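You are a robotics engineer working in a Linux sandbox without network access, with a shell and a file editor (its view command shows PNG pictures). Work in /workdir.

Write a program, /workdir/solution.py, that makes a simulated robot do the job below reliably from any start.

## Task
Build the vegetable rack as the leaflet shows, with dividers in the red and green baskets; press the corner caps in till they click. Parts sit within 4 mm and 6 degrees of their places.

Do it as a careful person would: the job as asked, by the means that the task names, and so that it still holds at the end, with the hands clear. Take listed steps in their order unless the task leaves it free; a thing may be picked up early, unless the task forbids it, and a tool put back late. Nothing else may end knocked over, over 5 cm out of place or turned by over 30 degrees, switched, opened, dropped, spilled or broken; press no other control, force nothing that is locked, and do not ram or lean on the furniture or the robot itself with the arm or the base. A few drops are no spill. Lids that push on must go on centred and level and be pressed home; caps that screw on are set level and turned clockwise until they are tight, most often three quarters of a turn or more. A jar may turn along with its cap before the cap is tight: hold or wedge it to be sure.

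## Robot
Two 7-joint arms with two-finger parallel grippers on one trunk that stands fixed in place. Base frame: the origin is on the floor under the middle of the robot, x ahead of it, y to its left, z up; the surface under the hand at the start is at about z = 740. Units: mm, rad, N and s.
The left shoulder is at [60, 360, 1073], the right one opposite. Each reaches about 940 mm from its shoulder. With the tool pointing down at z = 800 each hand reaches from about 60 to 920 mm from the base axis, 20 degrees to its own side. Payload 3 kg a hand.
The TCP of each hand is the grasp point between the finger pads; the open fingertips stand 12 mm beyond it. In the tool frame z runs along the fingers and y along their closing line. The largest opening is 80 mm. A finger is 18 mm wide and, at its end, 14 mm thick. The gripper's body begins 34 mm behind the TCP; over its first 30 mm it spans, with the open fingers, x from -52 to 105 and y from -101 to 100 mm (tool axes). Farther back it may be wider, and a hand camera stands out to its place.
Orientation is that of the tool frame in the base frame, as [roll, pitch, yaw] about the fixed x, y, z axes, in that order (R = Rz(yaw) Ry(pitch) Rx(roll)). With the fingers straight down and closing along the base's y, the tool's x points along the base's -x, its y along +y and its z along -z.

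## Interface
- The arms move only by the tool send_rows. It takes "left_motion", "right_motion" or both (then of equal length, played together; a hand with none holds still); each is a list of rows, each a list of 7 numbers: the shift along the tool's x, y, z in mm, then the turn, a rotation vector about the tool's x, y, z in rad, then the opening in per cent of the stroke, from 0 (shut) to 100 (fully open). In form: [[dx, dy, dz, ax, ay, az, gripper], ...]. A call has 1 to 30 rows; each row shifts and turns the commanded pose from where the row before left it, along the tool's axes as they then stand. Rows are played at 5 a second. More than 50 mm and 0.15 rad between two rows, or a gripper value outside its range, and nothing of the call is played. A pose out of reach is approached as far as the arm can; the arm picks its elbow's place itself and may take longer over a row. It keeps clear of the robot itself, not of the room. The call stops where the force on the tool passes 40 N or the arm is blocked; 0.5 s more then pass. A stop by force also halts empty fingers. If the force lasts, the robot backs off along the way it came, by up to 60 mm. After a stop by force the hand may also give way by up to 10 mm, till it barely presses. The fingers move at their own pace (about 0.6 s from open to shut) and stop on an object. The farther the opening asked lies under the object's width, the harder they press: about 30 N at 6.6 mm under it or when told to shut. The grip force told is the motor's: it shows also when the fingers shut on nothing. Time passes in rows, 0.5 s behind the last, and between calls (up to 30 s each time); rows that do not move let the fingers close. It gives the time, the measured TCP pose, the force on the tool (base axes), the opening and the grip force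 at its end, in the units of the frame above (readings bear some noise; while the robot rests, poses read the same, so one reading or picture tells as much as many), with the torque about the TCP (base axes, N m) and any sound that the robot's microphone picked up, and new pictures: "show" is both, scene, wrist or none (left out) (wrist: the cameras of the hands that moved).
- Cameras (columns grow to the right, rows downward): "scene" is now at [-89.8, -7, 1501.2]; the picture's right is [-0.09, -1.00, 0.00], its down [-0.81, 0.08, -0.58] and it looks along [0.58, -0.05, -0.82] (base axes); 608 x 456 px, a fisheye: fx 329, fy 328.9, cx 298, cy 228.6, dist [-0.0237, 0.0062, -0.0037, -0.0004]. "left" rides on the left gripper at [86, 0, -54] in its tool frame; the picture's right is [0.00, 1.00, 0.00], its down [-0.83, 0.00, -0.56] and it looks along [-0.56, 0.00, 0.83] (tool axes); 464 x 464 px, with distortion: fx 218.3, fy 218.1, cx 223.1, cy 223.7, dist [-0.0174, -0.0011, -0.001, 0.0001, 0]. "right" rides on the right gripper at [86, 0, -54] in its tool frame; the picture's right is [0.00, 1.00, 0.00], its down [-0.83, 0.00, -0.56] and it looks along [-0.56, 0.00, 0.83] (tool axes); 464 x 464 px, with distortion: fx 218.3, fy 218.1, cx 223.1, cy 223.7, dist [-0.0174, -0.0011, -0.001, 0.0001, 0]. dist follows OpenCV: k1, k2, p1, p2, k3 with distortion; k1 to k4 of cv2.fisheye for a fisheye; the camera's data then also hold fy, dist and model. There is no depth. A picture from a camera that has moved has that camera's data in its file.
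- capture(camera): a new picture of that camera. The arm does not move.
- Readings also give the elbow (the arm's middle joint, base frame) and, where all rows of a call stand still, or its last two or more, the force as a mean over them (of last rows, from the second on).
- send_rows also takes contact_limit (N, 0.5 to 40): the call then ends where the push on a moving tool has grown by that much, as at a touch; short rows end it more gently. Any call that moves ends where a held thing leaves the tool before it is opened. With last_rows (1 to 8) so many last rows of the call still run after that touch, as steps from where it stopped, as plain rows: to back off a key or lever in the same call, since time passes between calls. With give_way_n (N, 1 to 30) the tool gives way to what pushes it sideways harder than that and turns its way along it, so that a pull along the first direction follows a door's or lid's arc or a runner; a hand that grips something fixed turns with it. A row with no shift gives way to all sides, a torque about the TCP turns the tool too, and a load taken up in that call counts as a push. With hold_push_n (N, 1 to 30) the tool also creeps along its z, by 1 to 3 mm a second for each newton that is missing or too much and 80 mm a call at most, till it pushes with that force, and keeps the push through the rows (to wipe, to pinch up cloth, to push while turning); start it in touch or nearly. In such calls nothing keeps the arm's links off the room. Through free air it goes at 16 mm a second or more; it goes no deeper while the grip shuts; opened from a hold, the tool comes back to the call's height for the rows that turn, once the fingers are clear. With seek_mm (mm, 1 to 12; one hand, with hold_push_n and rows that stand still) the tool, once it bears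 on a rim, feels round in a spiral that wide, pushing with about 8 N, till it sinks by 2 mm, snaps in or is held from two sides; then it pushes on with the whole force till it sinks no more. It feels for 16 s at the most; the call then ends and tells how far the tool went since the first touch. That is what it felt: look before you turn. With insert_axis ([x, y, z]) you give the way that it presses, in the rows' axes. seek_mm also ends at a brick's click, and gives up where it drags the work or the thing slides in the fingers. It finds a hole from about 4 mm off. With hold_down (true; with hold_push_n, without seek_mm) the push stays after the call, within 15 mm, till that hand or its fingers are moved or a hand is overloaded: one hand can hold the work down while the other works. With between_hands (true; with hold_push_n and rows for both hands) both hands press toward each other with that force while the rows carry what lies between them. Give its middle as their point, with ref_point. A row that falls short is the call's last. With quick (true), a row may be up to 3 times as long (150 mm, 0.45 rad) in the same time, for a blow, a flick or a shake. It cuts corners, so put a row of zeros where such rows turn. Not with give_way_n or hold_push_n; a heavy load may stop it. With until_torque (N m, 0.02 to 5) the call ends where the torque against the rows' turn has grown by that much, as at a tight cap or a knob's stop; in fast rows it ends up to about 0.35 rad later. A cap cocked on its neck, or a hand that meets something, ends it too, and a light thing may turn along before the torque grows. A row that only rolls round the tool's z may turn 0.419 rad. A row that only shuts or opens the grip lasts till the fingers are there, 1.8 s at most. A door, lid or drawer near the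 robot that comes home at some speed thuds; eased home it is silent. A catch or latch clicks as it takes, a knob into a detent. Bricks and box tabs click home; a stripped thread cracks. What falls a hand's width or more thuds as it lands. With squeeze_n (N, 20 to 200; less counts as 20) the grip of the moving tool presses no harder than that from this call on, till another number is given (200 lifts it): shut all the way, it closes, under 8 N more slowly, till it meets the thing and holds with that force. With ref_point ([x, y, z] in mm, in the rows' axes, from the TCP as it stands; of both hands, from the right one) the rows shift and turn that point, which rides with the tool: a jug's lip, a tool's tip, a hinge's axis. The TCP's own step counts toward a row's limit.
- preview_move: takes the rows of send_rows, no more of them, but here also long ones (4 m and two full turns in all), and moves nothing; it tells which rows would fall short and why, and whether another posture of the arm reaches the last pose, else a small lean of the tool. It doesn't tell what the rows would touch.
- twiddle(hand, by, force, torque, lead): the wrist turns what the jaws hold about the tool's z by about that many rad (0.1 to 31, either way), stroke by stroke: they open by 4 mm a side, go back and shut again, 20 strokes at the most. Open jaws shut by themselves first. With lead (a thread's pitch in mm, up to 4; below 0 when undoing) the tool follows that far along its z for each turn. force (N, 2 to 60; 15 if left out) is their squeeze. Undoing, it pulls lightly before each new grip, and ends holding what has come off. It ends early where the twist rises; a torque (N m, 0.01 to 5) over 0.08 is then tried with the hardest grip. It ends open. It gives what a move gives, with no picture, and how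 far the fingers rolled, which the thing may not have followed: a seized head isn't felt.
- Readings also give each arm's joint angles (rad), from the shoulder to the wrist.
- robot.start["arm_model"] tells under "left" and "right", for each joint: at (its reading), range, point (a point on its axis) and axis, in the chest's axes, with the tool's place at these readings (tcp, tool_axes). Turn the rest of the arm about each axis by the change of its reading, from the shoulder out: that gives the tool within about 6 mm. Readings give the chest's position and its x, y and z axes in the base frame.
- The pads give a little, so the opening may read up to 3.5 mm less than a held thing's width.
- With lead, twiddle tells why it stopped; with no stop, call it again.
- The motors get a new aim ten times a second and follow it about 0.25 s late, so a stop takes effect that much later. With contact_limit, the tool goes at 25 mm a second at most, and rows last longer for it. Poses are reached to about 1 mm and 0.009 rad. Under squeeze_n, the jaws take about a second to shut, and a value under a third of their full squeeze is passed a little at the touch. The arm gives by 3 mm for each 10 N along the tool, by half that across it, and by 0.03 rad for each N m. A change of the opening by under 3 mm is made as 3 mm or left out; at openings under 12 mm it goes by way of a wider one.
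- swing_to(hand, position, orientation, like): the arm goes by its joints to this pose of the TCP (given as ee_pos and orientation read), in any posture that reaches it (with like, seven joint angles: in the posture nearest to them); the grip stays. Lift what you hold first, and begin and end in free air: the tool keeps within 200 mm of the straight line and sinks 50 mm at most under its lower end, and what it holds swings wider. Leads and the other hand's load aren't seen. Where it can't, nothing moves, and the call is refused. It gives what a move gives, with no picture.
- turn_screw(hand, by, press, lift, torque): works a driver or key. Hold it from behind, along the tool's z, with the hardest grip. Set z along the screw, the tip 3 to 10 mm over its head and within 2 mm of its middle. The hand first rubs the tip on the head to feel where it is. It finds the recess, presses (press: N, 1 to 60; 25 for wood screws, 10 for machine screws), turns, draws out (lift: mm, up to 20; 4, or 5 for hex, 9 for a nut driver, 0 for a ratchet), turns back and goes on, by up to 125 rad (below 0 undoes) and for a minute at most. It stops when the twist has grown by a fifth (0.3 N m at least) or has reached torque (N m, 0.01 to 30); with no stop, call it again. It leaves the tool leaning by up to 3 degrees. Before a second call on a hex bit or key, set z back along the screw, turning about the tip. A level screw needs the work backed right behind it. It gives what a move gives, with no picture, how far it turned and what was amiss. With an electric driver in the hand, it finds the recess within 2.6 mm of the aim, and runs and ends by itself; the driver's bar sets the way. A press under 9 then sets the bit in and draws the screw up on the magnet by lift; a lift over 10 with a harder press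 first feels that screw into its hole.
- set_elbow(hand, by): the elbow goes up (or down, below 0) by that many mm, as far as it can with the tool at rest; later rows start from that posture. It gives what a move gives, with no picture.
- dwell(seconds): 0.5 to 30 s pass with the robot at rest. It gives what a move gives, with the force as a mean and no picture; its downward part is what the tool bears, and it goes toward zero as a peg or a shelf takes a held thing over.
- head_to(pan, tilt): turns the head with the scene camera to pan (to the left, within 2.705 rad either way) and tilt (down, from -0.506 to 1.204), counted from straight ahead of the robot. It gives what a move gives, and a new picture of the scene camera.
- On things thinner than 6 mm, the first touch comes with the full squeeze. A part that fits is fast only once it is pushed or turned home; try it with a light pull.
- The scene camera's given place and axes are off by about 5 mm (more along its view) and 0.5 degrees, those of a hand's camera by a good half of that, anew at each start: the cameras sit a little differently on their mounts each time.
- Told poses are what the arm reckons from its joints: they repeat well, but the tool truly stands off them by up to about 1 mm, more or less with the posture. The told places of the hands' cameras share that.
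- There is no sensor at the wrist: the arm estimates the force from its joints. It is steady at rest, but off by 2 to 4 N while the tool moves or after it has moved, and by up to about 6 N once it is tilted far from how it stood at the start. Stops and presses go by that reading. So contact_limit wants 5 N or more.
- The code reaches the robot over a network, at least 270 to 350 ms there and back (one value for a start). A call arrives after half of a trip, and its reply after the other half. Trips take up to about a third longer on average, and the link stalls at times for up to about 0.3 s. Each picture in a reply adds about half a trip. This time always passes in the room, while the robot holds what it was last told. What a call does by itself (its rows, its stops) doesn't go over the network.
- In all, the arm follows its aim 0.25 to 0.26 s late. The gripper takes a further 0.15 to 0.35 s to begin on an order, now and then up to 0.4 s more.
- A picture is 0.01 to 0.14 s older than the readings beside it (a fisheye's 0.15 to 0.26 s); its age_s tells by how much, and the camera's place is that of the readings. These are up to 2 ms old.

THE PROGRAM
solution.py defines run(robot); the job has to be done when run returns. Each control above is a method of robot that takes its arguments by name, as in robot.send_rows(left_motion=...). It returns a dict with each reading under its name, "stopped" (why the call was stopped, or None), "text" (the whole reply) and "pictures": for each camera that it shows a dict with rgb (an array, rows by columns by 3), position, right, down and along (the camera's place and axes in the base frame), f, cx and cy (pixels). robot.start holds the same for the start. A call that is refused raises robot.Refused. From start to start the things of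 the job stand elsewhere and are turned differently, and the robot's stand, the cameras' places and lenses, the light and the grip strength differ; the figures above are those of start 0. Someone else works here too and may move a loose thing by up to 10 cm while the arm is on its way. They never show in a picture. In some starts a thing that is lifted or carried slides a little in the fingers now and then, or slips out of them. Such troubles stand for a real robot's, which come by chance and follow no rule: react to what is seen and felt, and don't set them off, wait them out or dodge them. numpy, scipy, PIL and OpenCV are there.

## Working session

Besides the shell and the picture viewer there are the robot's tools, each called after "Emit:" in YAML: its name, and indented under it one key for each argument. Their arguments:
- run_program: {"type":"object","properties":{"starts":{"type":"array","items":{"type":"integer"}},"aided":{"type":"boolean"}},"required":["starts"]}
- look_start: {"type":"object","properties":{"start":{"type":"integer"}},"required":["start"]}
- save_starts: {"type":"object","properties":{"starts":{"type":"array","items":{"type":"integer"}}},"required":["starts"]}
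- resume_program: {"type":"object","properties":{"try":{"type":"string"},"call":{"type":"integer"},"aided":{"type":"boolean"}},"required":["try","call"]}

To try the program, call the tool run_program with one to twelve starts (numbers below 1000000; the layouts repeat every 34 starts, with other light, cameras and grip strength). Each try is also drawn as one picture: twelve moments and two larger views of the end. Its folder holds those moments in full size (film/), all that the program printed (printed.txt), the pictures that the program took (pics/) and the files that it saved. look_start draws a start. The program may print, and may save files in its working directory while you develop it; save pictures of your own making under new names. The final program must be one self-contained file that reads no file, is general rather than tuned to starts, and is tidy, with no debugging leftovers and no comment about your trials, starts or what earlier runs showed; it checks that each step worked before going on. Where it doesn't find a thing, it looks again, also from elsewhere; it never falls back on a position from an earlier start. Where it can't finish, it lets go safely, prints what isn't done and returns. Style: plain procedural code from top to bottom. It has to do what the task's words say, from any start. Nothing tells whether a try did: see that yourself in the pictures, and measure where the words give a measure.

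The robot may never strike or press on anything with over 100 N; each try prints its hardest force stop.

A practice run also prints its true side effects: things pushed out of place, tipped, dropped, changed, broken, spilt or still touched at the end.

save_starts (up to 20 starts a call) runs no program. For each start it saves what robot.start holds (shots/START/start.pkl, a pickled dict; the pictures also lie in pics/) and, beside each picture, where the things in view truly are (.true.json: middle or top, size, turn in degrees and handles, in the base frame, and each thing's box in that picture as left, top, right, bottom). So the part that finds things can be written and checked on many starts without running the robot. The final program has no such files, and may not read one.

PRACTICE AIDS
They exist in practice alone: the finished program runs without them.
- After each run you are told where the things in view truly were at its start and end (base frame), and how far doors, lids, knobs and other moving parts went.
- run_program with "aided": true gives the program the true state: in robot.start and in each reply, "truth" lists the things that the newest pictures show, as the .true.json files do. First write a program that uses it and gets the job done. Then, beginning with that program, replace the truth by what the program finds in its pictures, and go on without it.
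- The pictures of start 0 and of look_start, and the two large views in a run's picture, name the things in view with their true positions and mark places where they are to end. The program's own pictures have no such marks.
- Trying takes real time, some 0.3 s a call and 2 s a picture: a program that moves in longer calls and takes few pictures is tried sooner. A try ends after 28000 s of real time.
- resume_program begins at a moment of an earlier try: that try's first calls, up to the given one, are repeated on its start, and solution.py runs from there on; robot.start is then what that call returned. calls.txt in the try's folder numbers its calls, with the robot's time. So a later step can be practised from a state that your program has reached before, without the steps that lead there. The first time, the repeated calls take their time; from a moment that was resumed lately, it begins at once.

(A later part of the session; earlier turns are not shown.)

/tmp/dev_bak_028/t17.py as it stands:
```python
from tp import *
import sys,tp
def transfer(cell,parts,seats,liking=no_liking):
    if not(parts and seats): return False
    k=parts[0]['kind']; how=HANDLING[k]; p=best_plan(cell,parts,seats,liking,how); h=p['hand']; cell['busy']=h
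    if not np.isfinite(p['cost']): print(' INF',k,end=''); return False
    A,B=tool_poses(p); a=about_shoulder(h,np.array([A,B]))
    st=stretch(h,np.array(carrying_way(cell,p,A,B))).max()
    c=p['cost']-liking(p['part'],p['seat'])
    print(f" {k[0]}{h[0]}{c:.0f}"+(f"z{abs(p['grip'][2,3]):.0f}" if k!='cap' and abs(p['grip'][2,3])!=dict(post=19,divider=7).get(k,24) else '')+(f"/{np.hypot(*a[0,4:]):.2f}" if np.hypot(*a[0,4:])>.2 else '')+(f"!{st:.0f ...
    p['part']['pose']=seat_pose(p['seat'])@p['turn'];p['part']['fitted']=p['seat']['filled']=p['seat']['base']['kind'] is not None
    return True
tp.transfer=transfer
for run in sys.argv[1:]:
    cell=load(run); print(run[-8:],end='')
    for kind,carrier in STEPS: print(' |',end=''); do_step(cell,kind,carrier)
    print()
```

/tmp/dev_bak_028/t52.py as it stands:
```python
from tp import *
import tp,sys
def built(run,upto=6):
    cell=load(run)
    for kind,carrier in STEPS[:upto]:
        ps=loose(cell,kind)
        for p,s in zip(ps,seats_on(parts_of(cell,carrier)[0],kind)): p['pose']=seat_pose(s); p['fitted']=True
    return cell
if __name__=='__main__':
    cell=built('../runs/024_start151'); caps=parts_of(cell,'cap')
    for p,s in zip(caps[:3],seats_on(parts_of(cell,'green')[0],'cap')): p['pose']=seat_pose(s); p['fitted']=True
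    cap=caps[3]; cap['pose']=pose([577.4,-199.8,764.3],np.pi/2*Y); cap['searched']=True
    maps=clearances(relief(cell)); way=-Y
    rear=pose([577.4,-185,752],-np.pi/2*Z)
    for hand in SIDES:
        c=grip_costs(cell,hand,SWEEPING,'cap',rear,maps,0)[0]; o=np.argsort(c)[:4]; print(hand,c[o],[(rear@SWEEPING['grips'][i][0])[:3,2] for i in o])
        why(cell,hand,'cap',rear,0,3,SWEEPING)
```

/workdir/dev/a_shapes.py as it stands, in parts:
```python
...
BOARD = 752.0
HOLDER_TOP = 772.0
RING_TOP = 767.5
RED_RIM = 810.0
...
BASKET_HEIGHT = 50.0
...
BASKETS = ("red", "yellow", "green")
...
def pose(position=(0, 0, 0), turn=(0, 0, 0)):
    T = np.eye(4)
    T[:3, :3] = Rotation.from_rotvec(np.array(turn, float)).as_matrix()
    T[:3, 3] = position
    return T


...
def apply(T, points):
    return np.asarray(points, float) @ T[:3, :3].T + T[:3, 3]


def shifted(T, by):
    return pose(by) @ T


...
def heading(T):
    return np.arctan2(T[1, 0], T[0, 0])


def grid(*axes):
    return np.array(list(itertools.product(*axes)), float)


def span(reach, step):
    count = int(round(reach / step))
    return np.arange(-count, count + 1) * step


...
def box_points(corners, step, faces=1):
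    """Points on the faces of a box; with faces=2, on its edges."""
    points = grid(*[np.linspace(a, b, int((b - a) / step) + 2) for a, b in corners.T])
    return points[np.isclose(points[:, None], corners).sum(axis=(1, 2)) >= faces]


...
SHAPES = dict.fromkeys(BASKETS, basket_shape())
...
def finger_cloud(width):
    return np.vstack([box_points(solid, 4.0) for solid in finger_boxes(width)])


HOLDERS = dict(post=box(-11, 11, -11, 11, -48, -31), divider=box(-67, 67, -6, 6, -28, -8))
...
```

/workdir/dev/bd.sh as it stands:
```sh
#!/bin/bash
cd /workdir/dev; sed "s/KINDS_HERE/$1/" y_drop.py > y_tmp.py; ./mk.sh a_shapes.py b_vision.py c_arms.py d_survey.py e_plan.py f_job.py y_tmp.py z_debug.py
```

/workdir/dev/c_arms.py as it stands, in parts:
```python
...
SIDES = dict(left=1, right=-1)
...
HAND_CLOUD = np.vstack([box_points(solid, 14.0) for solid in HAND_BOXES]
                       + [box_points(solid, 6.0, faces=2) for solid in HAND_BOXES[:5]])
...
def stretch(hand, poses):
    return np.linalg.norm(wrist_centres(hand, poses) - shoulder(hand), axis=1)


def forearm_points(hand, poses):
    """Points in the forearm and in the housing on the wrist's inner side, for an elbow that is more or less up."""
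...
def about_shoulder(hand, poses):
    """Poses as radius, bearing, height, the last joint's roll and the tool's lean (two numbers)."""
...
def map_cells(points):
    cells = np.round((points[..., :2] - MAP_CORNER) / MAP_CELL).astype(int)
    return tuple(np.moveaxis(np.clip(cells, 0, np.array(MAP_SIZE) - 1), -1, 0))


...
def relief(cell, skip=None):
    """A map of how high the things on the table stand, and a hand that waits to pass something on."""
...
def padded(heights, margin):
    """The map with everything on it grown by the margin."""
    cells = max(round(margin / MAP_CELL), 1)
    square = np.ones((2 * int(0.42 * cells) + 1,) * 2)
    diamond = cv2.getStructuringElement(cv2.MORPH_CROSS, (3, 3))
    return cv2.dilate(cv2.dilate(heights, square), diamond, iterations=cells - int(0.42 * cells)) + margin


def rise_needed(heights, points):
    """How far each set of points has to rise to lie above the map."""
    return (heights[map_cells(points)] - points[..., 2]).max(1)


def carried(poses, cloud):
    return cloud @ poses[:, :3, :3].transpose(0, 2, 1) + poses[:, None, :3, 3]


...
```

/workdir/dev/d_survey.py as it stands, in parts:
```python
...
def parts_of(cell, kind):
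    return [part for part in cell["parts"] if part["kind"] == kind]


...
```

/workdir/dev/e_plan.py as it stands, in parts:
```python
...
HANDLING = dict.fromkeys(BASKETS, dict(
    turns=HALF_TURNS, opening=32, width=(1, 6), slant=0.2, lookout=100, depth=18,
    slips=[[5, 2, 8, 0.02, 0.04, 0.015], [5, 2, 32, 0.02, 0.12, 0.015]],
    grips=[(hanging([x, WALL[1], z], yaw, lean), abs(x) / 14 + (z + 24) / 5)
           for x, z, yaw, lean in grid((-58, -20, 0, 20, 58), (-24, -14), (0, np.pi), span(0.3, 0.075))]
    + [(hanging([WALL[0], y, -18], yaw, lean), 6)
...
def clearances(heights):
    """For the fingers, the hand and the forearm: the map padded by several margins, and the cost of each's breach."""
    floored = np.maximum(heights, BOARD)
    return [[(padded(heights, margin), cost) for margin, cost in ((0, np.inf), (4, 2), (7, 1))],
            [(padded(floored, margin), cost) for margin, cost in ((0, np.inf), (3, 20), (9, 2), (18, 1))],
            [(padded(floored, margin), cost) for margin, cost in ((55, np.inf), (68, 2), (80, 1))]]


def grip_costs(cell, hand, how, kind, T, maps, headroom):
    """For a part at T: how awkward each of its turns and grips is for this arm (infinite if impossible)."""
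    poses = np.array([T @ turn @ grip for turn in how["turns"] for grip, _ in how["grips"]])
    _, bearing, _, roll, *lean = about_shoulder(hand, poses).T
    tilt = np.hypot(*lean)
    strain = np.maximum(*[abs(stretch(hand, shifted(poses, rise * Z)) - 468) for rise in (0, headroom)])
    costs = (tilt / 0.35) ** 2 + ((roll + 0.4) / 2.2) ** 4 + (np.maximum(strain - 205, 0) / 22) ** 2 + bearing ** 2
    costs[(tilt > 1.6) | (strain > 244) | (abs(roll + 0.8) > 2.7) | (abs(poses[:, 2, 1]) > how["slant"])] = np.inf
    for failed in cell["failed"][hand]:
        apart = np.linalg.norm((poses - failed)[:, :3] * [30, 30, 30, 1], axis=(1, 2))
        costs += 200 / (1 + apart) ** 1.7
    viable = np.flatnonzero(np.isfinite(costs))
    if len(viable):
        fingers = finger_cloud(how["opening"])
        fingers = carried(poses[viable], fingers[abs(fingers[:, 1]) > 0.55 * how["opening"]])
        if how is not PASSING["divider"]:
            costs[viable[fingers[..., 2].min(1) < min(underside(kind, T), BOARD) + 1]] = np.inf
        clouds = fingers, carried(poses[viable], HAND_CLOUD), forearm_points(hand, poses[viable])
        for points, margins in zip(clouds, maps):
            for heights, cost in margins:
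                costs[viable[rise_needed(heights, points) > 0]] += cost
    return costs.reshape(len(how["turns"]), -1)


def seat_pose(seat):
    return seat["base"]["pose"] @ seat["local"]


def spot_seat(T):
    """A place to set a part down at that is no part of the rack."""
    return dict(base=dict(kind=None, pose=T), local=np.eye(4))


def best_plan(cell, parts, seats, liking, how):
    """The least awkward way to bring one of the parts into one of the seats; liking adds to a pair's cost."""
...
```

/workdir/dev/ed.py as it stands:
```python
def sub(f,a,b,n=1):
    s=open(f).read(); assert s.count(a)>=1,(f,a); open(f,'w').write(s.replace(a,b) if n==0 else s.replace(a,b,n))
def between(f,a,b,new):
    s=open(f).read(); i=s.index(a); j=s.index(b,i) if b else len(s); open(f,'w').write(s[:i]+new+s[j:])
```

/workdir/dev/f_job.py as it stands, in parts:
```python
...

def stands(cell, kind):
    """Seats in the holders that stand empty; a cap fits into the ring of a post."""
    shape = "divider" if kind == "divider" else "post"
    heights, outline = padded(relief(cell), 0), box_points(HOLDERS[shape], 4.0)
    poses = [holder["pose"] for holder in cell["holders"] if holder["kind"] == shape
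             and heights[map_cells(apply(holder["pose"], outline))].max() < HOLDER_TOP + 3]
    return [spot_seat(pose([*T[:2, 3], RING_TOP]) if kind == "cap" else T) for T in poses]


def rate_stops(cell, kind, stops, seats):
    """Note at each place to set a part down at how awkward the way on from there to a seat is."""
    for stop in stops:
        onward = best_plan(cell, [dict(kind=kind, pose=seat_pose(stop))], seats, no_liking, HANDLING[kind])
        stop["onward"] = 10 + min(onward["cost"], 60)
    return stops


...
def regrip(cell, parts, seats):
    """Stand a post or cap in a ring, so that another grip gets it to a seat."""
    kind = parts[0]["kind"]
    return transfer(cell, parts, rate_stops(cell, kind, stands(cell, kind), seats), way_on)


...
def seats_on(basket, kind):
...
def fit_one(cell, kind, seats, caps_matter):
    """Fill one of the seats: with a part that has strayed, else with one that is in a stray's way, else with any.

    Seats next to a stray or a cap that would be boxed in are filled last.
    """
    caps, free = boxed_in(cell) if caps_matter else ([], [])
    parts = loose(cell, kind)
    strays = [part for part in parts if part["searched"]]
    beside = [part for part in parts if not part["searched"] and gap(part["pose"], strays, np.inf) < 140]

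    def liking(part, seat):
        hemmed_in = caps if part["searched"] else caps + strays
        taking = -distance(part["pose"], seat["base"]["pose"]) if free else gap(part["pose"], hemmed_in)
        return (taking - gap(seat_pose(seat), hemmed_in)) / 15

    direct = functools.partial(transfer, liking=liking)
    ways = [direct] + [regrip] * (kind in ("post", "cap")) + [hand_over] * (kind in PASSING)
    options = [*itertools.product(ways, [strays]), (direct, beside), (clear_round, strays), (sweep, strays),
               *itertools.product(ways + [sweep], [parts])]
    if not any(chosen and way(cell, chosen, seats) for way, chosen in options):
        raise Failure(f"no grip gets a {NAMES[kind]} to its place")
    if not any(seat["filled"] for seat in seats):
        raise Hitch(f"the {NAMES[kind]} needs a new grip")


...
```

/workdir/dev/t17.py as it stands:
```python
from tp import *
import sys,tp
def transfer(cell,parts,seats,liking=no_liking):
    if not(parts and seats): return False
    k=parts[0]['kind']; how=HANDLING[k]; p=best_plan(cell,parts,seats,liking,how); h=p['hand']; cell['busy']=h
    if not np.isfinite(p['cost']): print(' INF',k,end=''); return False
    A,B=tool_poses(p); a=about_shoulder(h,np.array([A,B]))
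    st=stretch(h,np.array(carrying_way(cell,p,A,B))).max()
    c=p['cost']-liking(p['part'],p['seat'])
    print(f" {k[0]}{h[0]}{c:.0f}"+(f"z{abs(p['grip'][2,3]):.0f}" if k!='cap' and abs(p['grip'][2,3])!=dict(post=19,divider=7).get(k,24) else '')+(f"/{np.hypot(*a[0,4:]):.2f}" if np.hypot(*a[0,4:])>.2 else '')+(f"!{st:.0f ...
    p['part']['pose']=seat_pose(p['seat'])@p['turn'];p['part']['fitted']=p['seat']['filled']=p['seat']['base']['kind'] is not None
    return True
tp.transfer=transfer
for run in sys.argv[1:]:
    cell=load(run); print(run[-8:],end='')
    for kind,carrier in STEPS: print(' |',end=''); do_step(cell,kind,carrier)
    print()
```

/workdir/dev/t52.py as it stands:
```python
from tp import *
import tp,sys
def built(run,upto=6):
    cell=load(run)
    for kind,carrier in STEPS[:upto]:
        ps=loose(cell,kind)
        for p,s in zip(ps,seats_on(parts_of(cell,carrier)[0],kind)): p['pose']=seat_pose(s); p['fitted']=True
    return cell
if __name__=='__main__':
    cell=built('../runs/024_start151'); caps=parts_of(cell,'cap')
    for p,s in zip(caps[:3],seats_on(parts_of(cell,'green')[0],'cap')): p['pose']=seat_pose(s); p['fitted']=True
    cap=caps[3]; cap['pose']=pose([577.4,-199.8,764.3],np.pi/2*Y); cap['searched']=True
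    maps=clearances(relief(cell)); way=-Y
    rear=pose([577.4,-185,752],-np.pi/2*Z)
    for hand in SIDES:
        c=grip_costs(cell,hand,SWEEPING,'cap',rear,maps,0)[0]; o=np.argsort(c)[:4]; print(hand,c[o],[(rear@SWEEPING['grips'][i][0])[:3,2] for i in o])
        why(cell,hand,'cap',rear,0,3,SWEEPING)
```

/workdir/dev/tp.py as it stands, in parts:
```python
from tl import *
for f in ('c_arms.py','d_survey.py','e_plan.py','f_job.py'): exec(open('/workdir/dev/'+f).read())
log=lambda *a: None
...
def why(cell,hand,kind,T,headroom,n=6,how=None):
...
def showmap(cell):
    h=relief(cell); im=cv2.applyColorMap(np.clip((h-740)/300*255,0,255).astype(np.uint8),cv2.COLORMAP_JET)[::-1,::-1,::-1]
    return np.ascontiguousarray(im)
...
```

```bash
cd /workdir/dev; grep "^PLAN" ../runs/019_start139/log.txt | cut -c1-150 | grep "green\|yellow"; cat > t58.py <<'E'
from t52 import *
cell=built('../runs/019_start139',4)
g=parts_of(cell,'green')[0]; s=seats_on(parts_of(cell,'yellow')[0],'green')[0]
print(g['pose'][:3,3],heading(g['pose']))
for hand in SIDES:
    why(cell,hand,'green',g['pose'],100,4); print()
    why(cell,hand,'green',seat_pose(s),46,4); print()
E
python3 t58.py; ls ../runs | grep -E "start(3|37|71|105|139|173)$"
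```

```text
PLAN yellow left 4.8 [855.1  355.22 801.66] [820.77  19.79 920.  ] [-1.48 -0.    0.   -1.11 -0.   -0.  ] [  0.   66.2 -24. ]
PLAN green right 12.4 [ 874.99 -263.97  801.62] [ 820.65   19.47 1030.  ] [-2.31  0.11  0.1  -1.08  0.13 -0.07] [  0.   66.2 -24. ]
[ 874.99 -263.97  801.62] 2.3719215828637648
left True turn 0 grip 170 roll -3.20 lean [-0.02 -0.3 ] strain/floor/fing/hand/arm [ 113.9  -21.2  -17.9  -13.2 -113.3]
left True turn 0 grip 171 roll -0.05 lean [-0.02 -0.3 ] strain/floor/fing/hand/arm [ 113.9  -21.2  -17.9  -13.2 -113.3]
left True turn 0 grip 233 roll -1.68 lean [ 0.3  -0.03] strain/floor/fing/hand/arm [ 114.6  -17.3  -13.9   -9.2 -125.2]
left True turn 0 grip 216 roll 1.46 lean [ 0.3  -0.03] strain/floor/fing/hand/arm [ 114.6  -17.3  -13.9   -9.2 -125.2]

left True turn 0 grip 139 roll -1.14 lean [-0. -0.] strain/floor/fing/hand/arm [  -7.6  -23.  -130.   -64.  -360. ]
left True turn 0 grip 157 roll -1.18 lean [-0. -0.] strain/floor/fing/hand/arm [ -24.9  -13.  -120.   -70.  -350. ]
left True turn 0 grip 121 roll -1.14 lean [-0. -0.] strain/floor/fing/hand/arm [ -10.3  -13.  -120.   -54.  -350. ]
left True turn 0 grip 175 roll -1.18 lean [-0. -0.] strain/floor/fing/hand/arm [ -22.1  -23.  -130.   -80.  -360. ]

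right True turn 0 grip 49 roll 0.81 lean [0. 0.] strain/floor/fing/hand/arm [ -10.2  -13.2  -10.   -10.  -127.9]
right True turn 0 grip 148 roll -2.25 lean [0. 0.] strain/floor/fing/hand/arm [ -61.1  -13.3  -10.   -10.  -150.7]
right True turn 0 grip 58 roll -2.33 lean [0. 0.] strain/floor/fing/hand/arm [ -11.3  -23.2  -20.   -20.  -137.9]
right True turn 0 grip 112 roll -2.29 lean [0. 0.] strain/floor/fing/hand/arm [ -36.9  -13.2  -10.   -10.  -128. ]

right True turn 0 grip 4 roll -1.14 lean [-0.  0.] strain/floor/fing/hand/arm [  -9.4  -13.  -120.   -70.  -350. ]
right True turn 0 grip 22 roll -1.14 lean [-0.  0.] strain/floor/fing/hand/arm [  -6.7  -23.  -130.   -80.  -360. ]
right True turn 0 grip 21 roll -1.14 lean [ 0.07 -0.03] strain/floor/fing/hand/arm [ -13.7  -22.4 -129.4  -76.6 -356.2]
right True turn 0 grip 3 roll -1.14 lean [ 0.07 -0.03] strain/floor/fing/hand/arm [ -16.4  -12.4 -119.4  -66.6 -346.2]

009_start3
010_start3
011_start3
012_start37
014_start37
019_start139
```

```bash
cd /workdir/dev; cat > t58.py <<'E'
from t52 import *
cell=built('../runs/019_start139',4)
g=parts_of(cell,'green')[0]; s=seats_on(parts_of(cell,'yellow')[0],'green')[0]
p=best_plan(cell,[g],[s],no_liking,HANDLING['green']); print(p['cost'],p['hand'],p['grip'][:3,3])
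how=HANDLING['green']; maps=clearances(relief(cell))
a=grip_costs(cell,'right',how,'green',g['pose'],maps,100); b=grip_costs(cell,'right',how,'green',seat_pose(s),maps,46)
print(np.isfinite(a).sum(1),np.isfinite(b).sum(1),np.sort(a.min(0)+b.min(0))[:10])
E
python3 t58.py; cd /tmp/dev_bak_028; sed -i 's#/workdir/dev/#/tmp/dev_bak_028/#' tp.py tl.py; cp /workdir/dev/t58.py .; python3 t58.py;  python3 t17.py /workdir/runs/019_start139 2>&1 | head -1
```

```text
inf left [-58.   66.2 -24. ]
[123   0] [24 14] [inf inf inf inf inf inf inf inf inf inf]
start139 | dl7z8!703 dr10z9/0.22 | pr4 pl4 pl8/0.45 pr10/0.45 | yl5 | pl5 pr6 pl10/0.60 pr11/0.60 | INF greenTraceback (most recent call last):Traceback (most recent call last):
  File "/tmp/dev_bak_028/t58.py", line 2, in <module>
    cell=built('../runs/019_start139',4)
  File "/tmp/dev_bak_028/t52.py", line 4, in built
    cell=load(run)
  File "/tmp/dev_bak_028/tp.py", line 5, in load
    S=pickle.load(open(run+'/survey.pkl','rb')); S['fixtures']=S['fixtures'].astype(np.float32); S.update(failed=dict(left=[],right=[]),busy=None,waiting=None,allowance=0)
                  ~~~~^^^^^^^^^^^^^^^^^^^^^^^^
FileNotFoundError: [Errno 2] No such file or directory: '../runs/019_start139/survey.pkl'
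```

```bash
cd /workdir/dev; cat >> t58.py <<'E'
G=list(grid((-58, -20, 0, 20, 58), (-24, -14), (0, np.pi), span(0.3, 0.075)))+list(grid((-20, 0, 20),[99], (-np.pi / 2, np.pi / 2), span(0.3, 0.075)))
for n in np.flatnonzero(np.isfinite(b.min(0)))[::2]:
    out=[]
    for t in how['turns']:
        P=(g['pose']@t@how['grips'][n][0])[None]; _,be,_,roll,*lean=about_shoulder('right',P).T
        out.append((roll.round(2),stretch('right',P).round(),stretch('right',shifted(P,100*Z)).round(),rise_needed(maps[1][0][0],carried(P,HAND_CLOUD)).round(),rise_needed(maps[2][0][0],forearm_points('right',P)).round(),rise_needed(maps[0][0][0],carried(P,finger_cloud(32))).round()))
    print(G[n],b[:,n].round(1),np.array(out).ravel())
im=showmap(cell); Image.fromarray(im).save('/workdir/v/a.png')
E
python3 t58.py
```

```text
inf left [-58.   66.2 -24. ]
[123   0] [24 14] [inf inf inf inf inf inf inf inf inf inf]
[-58.  -24.    0.   -0.3] [0.9 inf] [  -2.36  774.    770.     -3.   -153.     -8.      0.99  729.    721.    129.    109.     -8.  ]
[-58.   -24.     0.    -0.15] [0.9 inf] [  -2.36  750.    746.     -7.   -143.     -9.      0.99  742.    736.    123.     87.     -9.  ]
[-58. -24.   0.   0.] [ 2. inf] [  -2.36  728.    723.    -10.   -128.    -10.      0.99  757.    752.     96.     68.    -10.  ]
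[-58.  -14.    0.   -0.3] [ 1. inf] [  -2.36  773.    770.    -13.   -163.    -18.      0.99  728.    721.    119.     99.    -18.  ]
[-58.   -14.     0.    -0.15] [1.1 inf] [  -2.36  749.    746.    -17.   -153.    -19.      0.99  741.    736.    113.     77.    -19.  ]
[-58. -14.   0.   0.] [2.4 inf] [  -2.36  727.    723.    -20.   -138.    -20.      0.99  756.    752.     86.     58.    -20.  ]
[-20.   -24.     0.    -0.22] [1.8 inf] [  -2.33  734.    730.     -3.   -148.     -8.      0.95  755.    748.     -3.     98.     -8.  ]
[-20.   -24.     0.    -0.07] [3.3 inf] [  -2.33  712.    707.     -9.   -136.     -9.      0.95  770.    765.     -9.     77.     -9.  ]
[-20.   -14.     0.    -0.22] [ 2. inf] [  -2.33  733.    730.    -13.   -158.    -18.      0.95  754.    748.    -13.     88.    -18.  ]
[  0.  -24.    0.   -0.3] [2.2 inf] [  -2.31  731.    727.     11.   -153.     -8.      0.93  759.    751.     11.    110.     -8.  ]
[  0.  -14.    0.   -0.3] [2.4 inf] [  -2.31  730.    728.      1.   -163.    -18.      0.93  758.    751.      1.    100.    -18.  ]
[ 20.  -24.    0.   -0.3] [3.1 inf] [  -2.29  717.    713.     11.   -153.     -8.      0.92  771.    763.     11.    108.     -8.  ]
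[-20.    99.    -1.57   0.07] [inf 4.4] [  -0.56  702.    698.    172.     60.    -15.      2.35  787.    783.    -15.   -129.    -15.  ]
[-20.    99.    -1.57   0.22] [inf  2.] [  -0.56  729.    726.    183.     59.    -14.      2.35  769.    762.    -11.   -116.    -14.  ]
[-20.    99.     1.57  -0.3 ] [inf 0.9] [  -3.7  743.   741.   201.    60.   -14.    -0.8  761.   753.    -9.  -126.   -14. ]
[-20.    99.     1.57  -0.15] [inf 1.3] [  -3.7  715.   712.   184.    59.   -15.    -0.8  778.   772.   -13.  -123.   -15. ]
[ 0.   99.   -1.57  0.22] [inf 3.2] [  -0.57  712.    709.    137.     59.    -14.     -3.92  783.    776.    -13.   -116.    -14.  ]
[ 0.   99.    1.57 -0.3 ] [inf 1.1] [  -3.71  726.    723.    167.     60.    -14.     -0.78  774.    767.     -9.   -108.    -14.  ]
[20.   99.   -1.57  0.3 ] [inf  4.] [  -0.58  709.    706.     54.     61.    -14.     -3.91  788.    780.     -8.   -108.    -14.  ]
```

View /workdir/v/a.png

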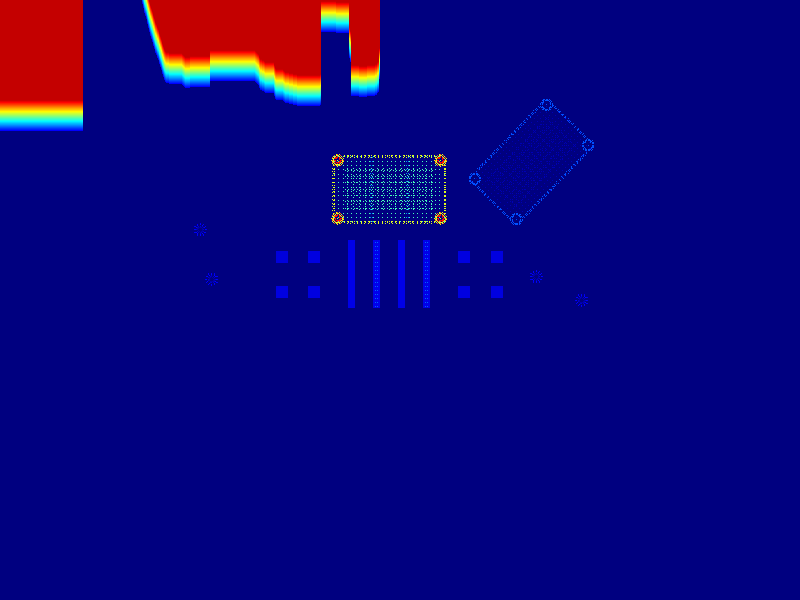

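```bash
cd /workdir/dev; python3 - <<'E'
from ed import *
sub('e_plan.py','(strain > 244)','(strain > 248)')
between('f_job.py','def stands(cell, kind):','def rate_stops','''def stands(cell, kind):
    """Free places to set a part down at: for a basket beside the rack, else in a holder; a cap fits a post's ring."""
    if kind in BASKETS:
        rack, heights = parts_of(cell, "red")[0]["pose"], padded(relief(cell, parts_of(cell, kind)[0]), 8)
        poses = [shifted(rack, [x, y, BOARD + BASKET_HEIGHT - RED_RIM])
                 for x, y in grid((-15, 15), (-330, -270, 270, 330))]
        return [spot_seat(T) for T in poses if heights[map_cells(apply(T, SHAPES[kind]["cloud"]))].max() < BOARD]
    shape = "divider" if kind == "divider" else "post"
    heights, outline = padded(relief(cell), 0), box_points(HOLDERS[shape], 4.0)
    poses = [holder["pose"] for holder in cell["holders"] if holder["kind"] == shape
             and heights[map_cells(apply(holder["pose"], outline))].max() < HOLDER_TOP + 3]
    return [spot_seat(pose([*T[:2, 3], RING_TOP]) if kind == "cap" else T) for T in poses]


''')
sub('f_job.py','"""Stand a post or cap in a ring, so that another grip gets it to a seat."""','"""Set a part down on the way, so that another grip gets it to a seat."""')
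sub('f_job.py','[regrip] * (kind in ("post", "cap"))','[regrip] * (kind != "divider")')
E
cat > t58.py <<'E'
from t52 import *
cell=built('../runs/019_start139',4)
g=parts_of(cell,'green')[0]; s=seats_on(parts_of(cell,'yellow')[0],'green')[0]
p=best_plan(cell,[g],[s],no_liking,HANDLING['green']); print(p['cost'],p['hand'],p['grip'][:3,3])
st=rate_stops(cell,'green',stands(cell,'green'),[s]); print([(seat_pose(x)[:3,3],x['onward']) for x in st])
p=best_plan(cell,[g],st,way_on,HANDLING['green']); print(p['cost'],p['hand'],p['grip'][:3,3],seat_pose(p['seat'])[:3,3])
E
python3 t58.py; cat y_drop.py; cat bd.sh
```

```text
13.079720243204408 right [  0.   66.2 -24. ]
[(array([ 805.64, -309.86,  802.  ]), np.float64(17.95357469871921)), (array([ 805.64, -249.86,  802.  ]), np.float64(20.181046533908948)), (array([ 835.64, -309.86,  802.  ]), np.float64(19.10696379929189)), (array([ 835.64, -249.86,  802.  ]), np.float64(22.019037484661517)), (array([835.64, 290.14, 802.  ]), np.float64(14.556138825251015)), (array([835.64, 350.14, 802.  ]), np.float64(14.884430147335513))]
21.23175820770735 right [  0.   66.2 -24. ] [ 805.64 -309.86  802.  ]


# ======== development only: own drops ========
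import random as _random
_DROP = dict(rng=None, todo=[], n={})
_KINDS = KINDS_HERE
_insert = insert
def insert(cell, plan):
    D, kind = _DROP, plan["part"]["kind"]
    if D["rng"] is None:
        D["rng"] = _random.Random(str(cell["robot"].start["left_ee_pos"]) + str(cell["robot"].start["pictures"]["scene"]["f"]))
        D["todo"] = [(k, D["rng"].randrange(KIT[k])) for k in _KINDS]
    n = D["n"].get(kind, 0); D["n"][kind] = n + 1
    if (kind, n) in D["todo"] and plan["seat"]["base"]["kind"]:
        hand = plan["hand"]
        rows = rows_through(carrying_way(cell, plan, tool_pose(cell, hand), tool_over(plan, 0)), 0)
        k = D["rng"].randrange(1, max(2, int(0.9 * len(rows))))
        if D["rng"].random() < 0.3: k = D["rng"].randrange(3, 6)
        rows = rows[:k + 1]
        for row in rows[-3:]: row[6] = (plan["how"]["opening"] + 8) / 0.8
        cell["opening"][hand] = plan["how"]["opening"] + 8
        play(cell, hand, rows)
        log("NOTE own drop", kind, n, k, tool_pose(cell, hand)[:3, 3])
        set_jaws(cell, hand, 0)
        if not holds(cell, plan): raise Hitch("own drop")
    return _insert(cell, plan)
#!/bin/bash
cd /workdir/dev; sed "s/KINDS_HERE/$1/" y_drop.py > y_tmp.py; ./mk.sh a_shapes.py b_vision.py c_arms.py d_survey.py e_plan.py f_job.py y_tmp.py z_debug.py
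```

```bash
cd /workdir/dev && cat b.sh && ./b.sh && wc -l ../solution.py *.py | tail -70 && ls ../runs | tail -20
```

```text
#!/bin/bash
cd /workdir/dev; ./mk.sh a_shapes.py b_vision.py c_arms.py d_survey.py e_plan.py f_job.py z_debug.py
built
    49 lib1.py
    10 mont.py
    16 slips.py
    19 sm.py
    12 t1.py
    19 t10.py
    11 t11.py
    21 t12.py
    16 t13.py
    13 t14.py
    22 t15.py
    12 t16.py
    17 t17.py
    10 t18.py
    12 t19.py
    64 t2.py
    11 t20.py
    16 t21.py
     8 t22.py
    14 t23.py
    15 t24.py
    11 t25.py
     9 t26.py
    22 t27.py
    12 t28.py
     8 t29.py
    31 t3.py
     6 t30.py
    15 t31.py
    13 t32.py
     8 t33.py
     9 t34.py
    18 t35.py
    20 t36.py
     8 t37.py
    12 t38.py
    13 t39.py
    14 t4.py
    13 t40.py
    17 t41.py
    47 t42.py
    11 t43.py
     7 t44.py
     7 t45.py
    13 t46.py
    32 t47.py
     7 t48.py
     8 t49.py
    12 t5.py
    29 t50.py
     8 t51.py
    17 t52.py
    20 t53.py
    15 t54.py
    12 t55.py
    21 t56.py
    25 t57.py
     6 t58.py
     9 t6.py
     9 t7.py
    24 t8.py
    26 t9.py
    47 tl.py
    29 tp.py
    26 y_drop.py
    32 y_res.py
    13 y_seek.py
     5 y_tmp.py
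    36 z_debug.py
  4821 total
025_start162
026_start158
027_start162
028_start205
028_start208
028_start211
028_start214
028_start217
028_start220
028_start224
028_start229
029_start224
030_start224
031_start224
032_start224
033_start224
034_start224
035_start224
036_start224
037_start224
```

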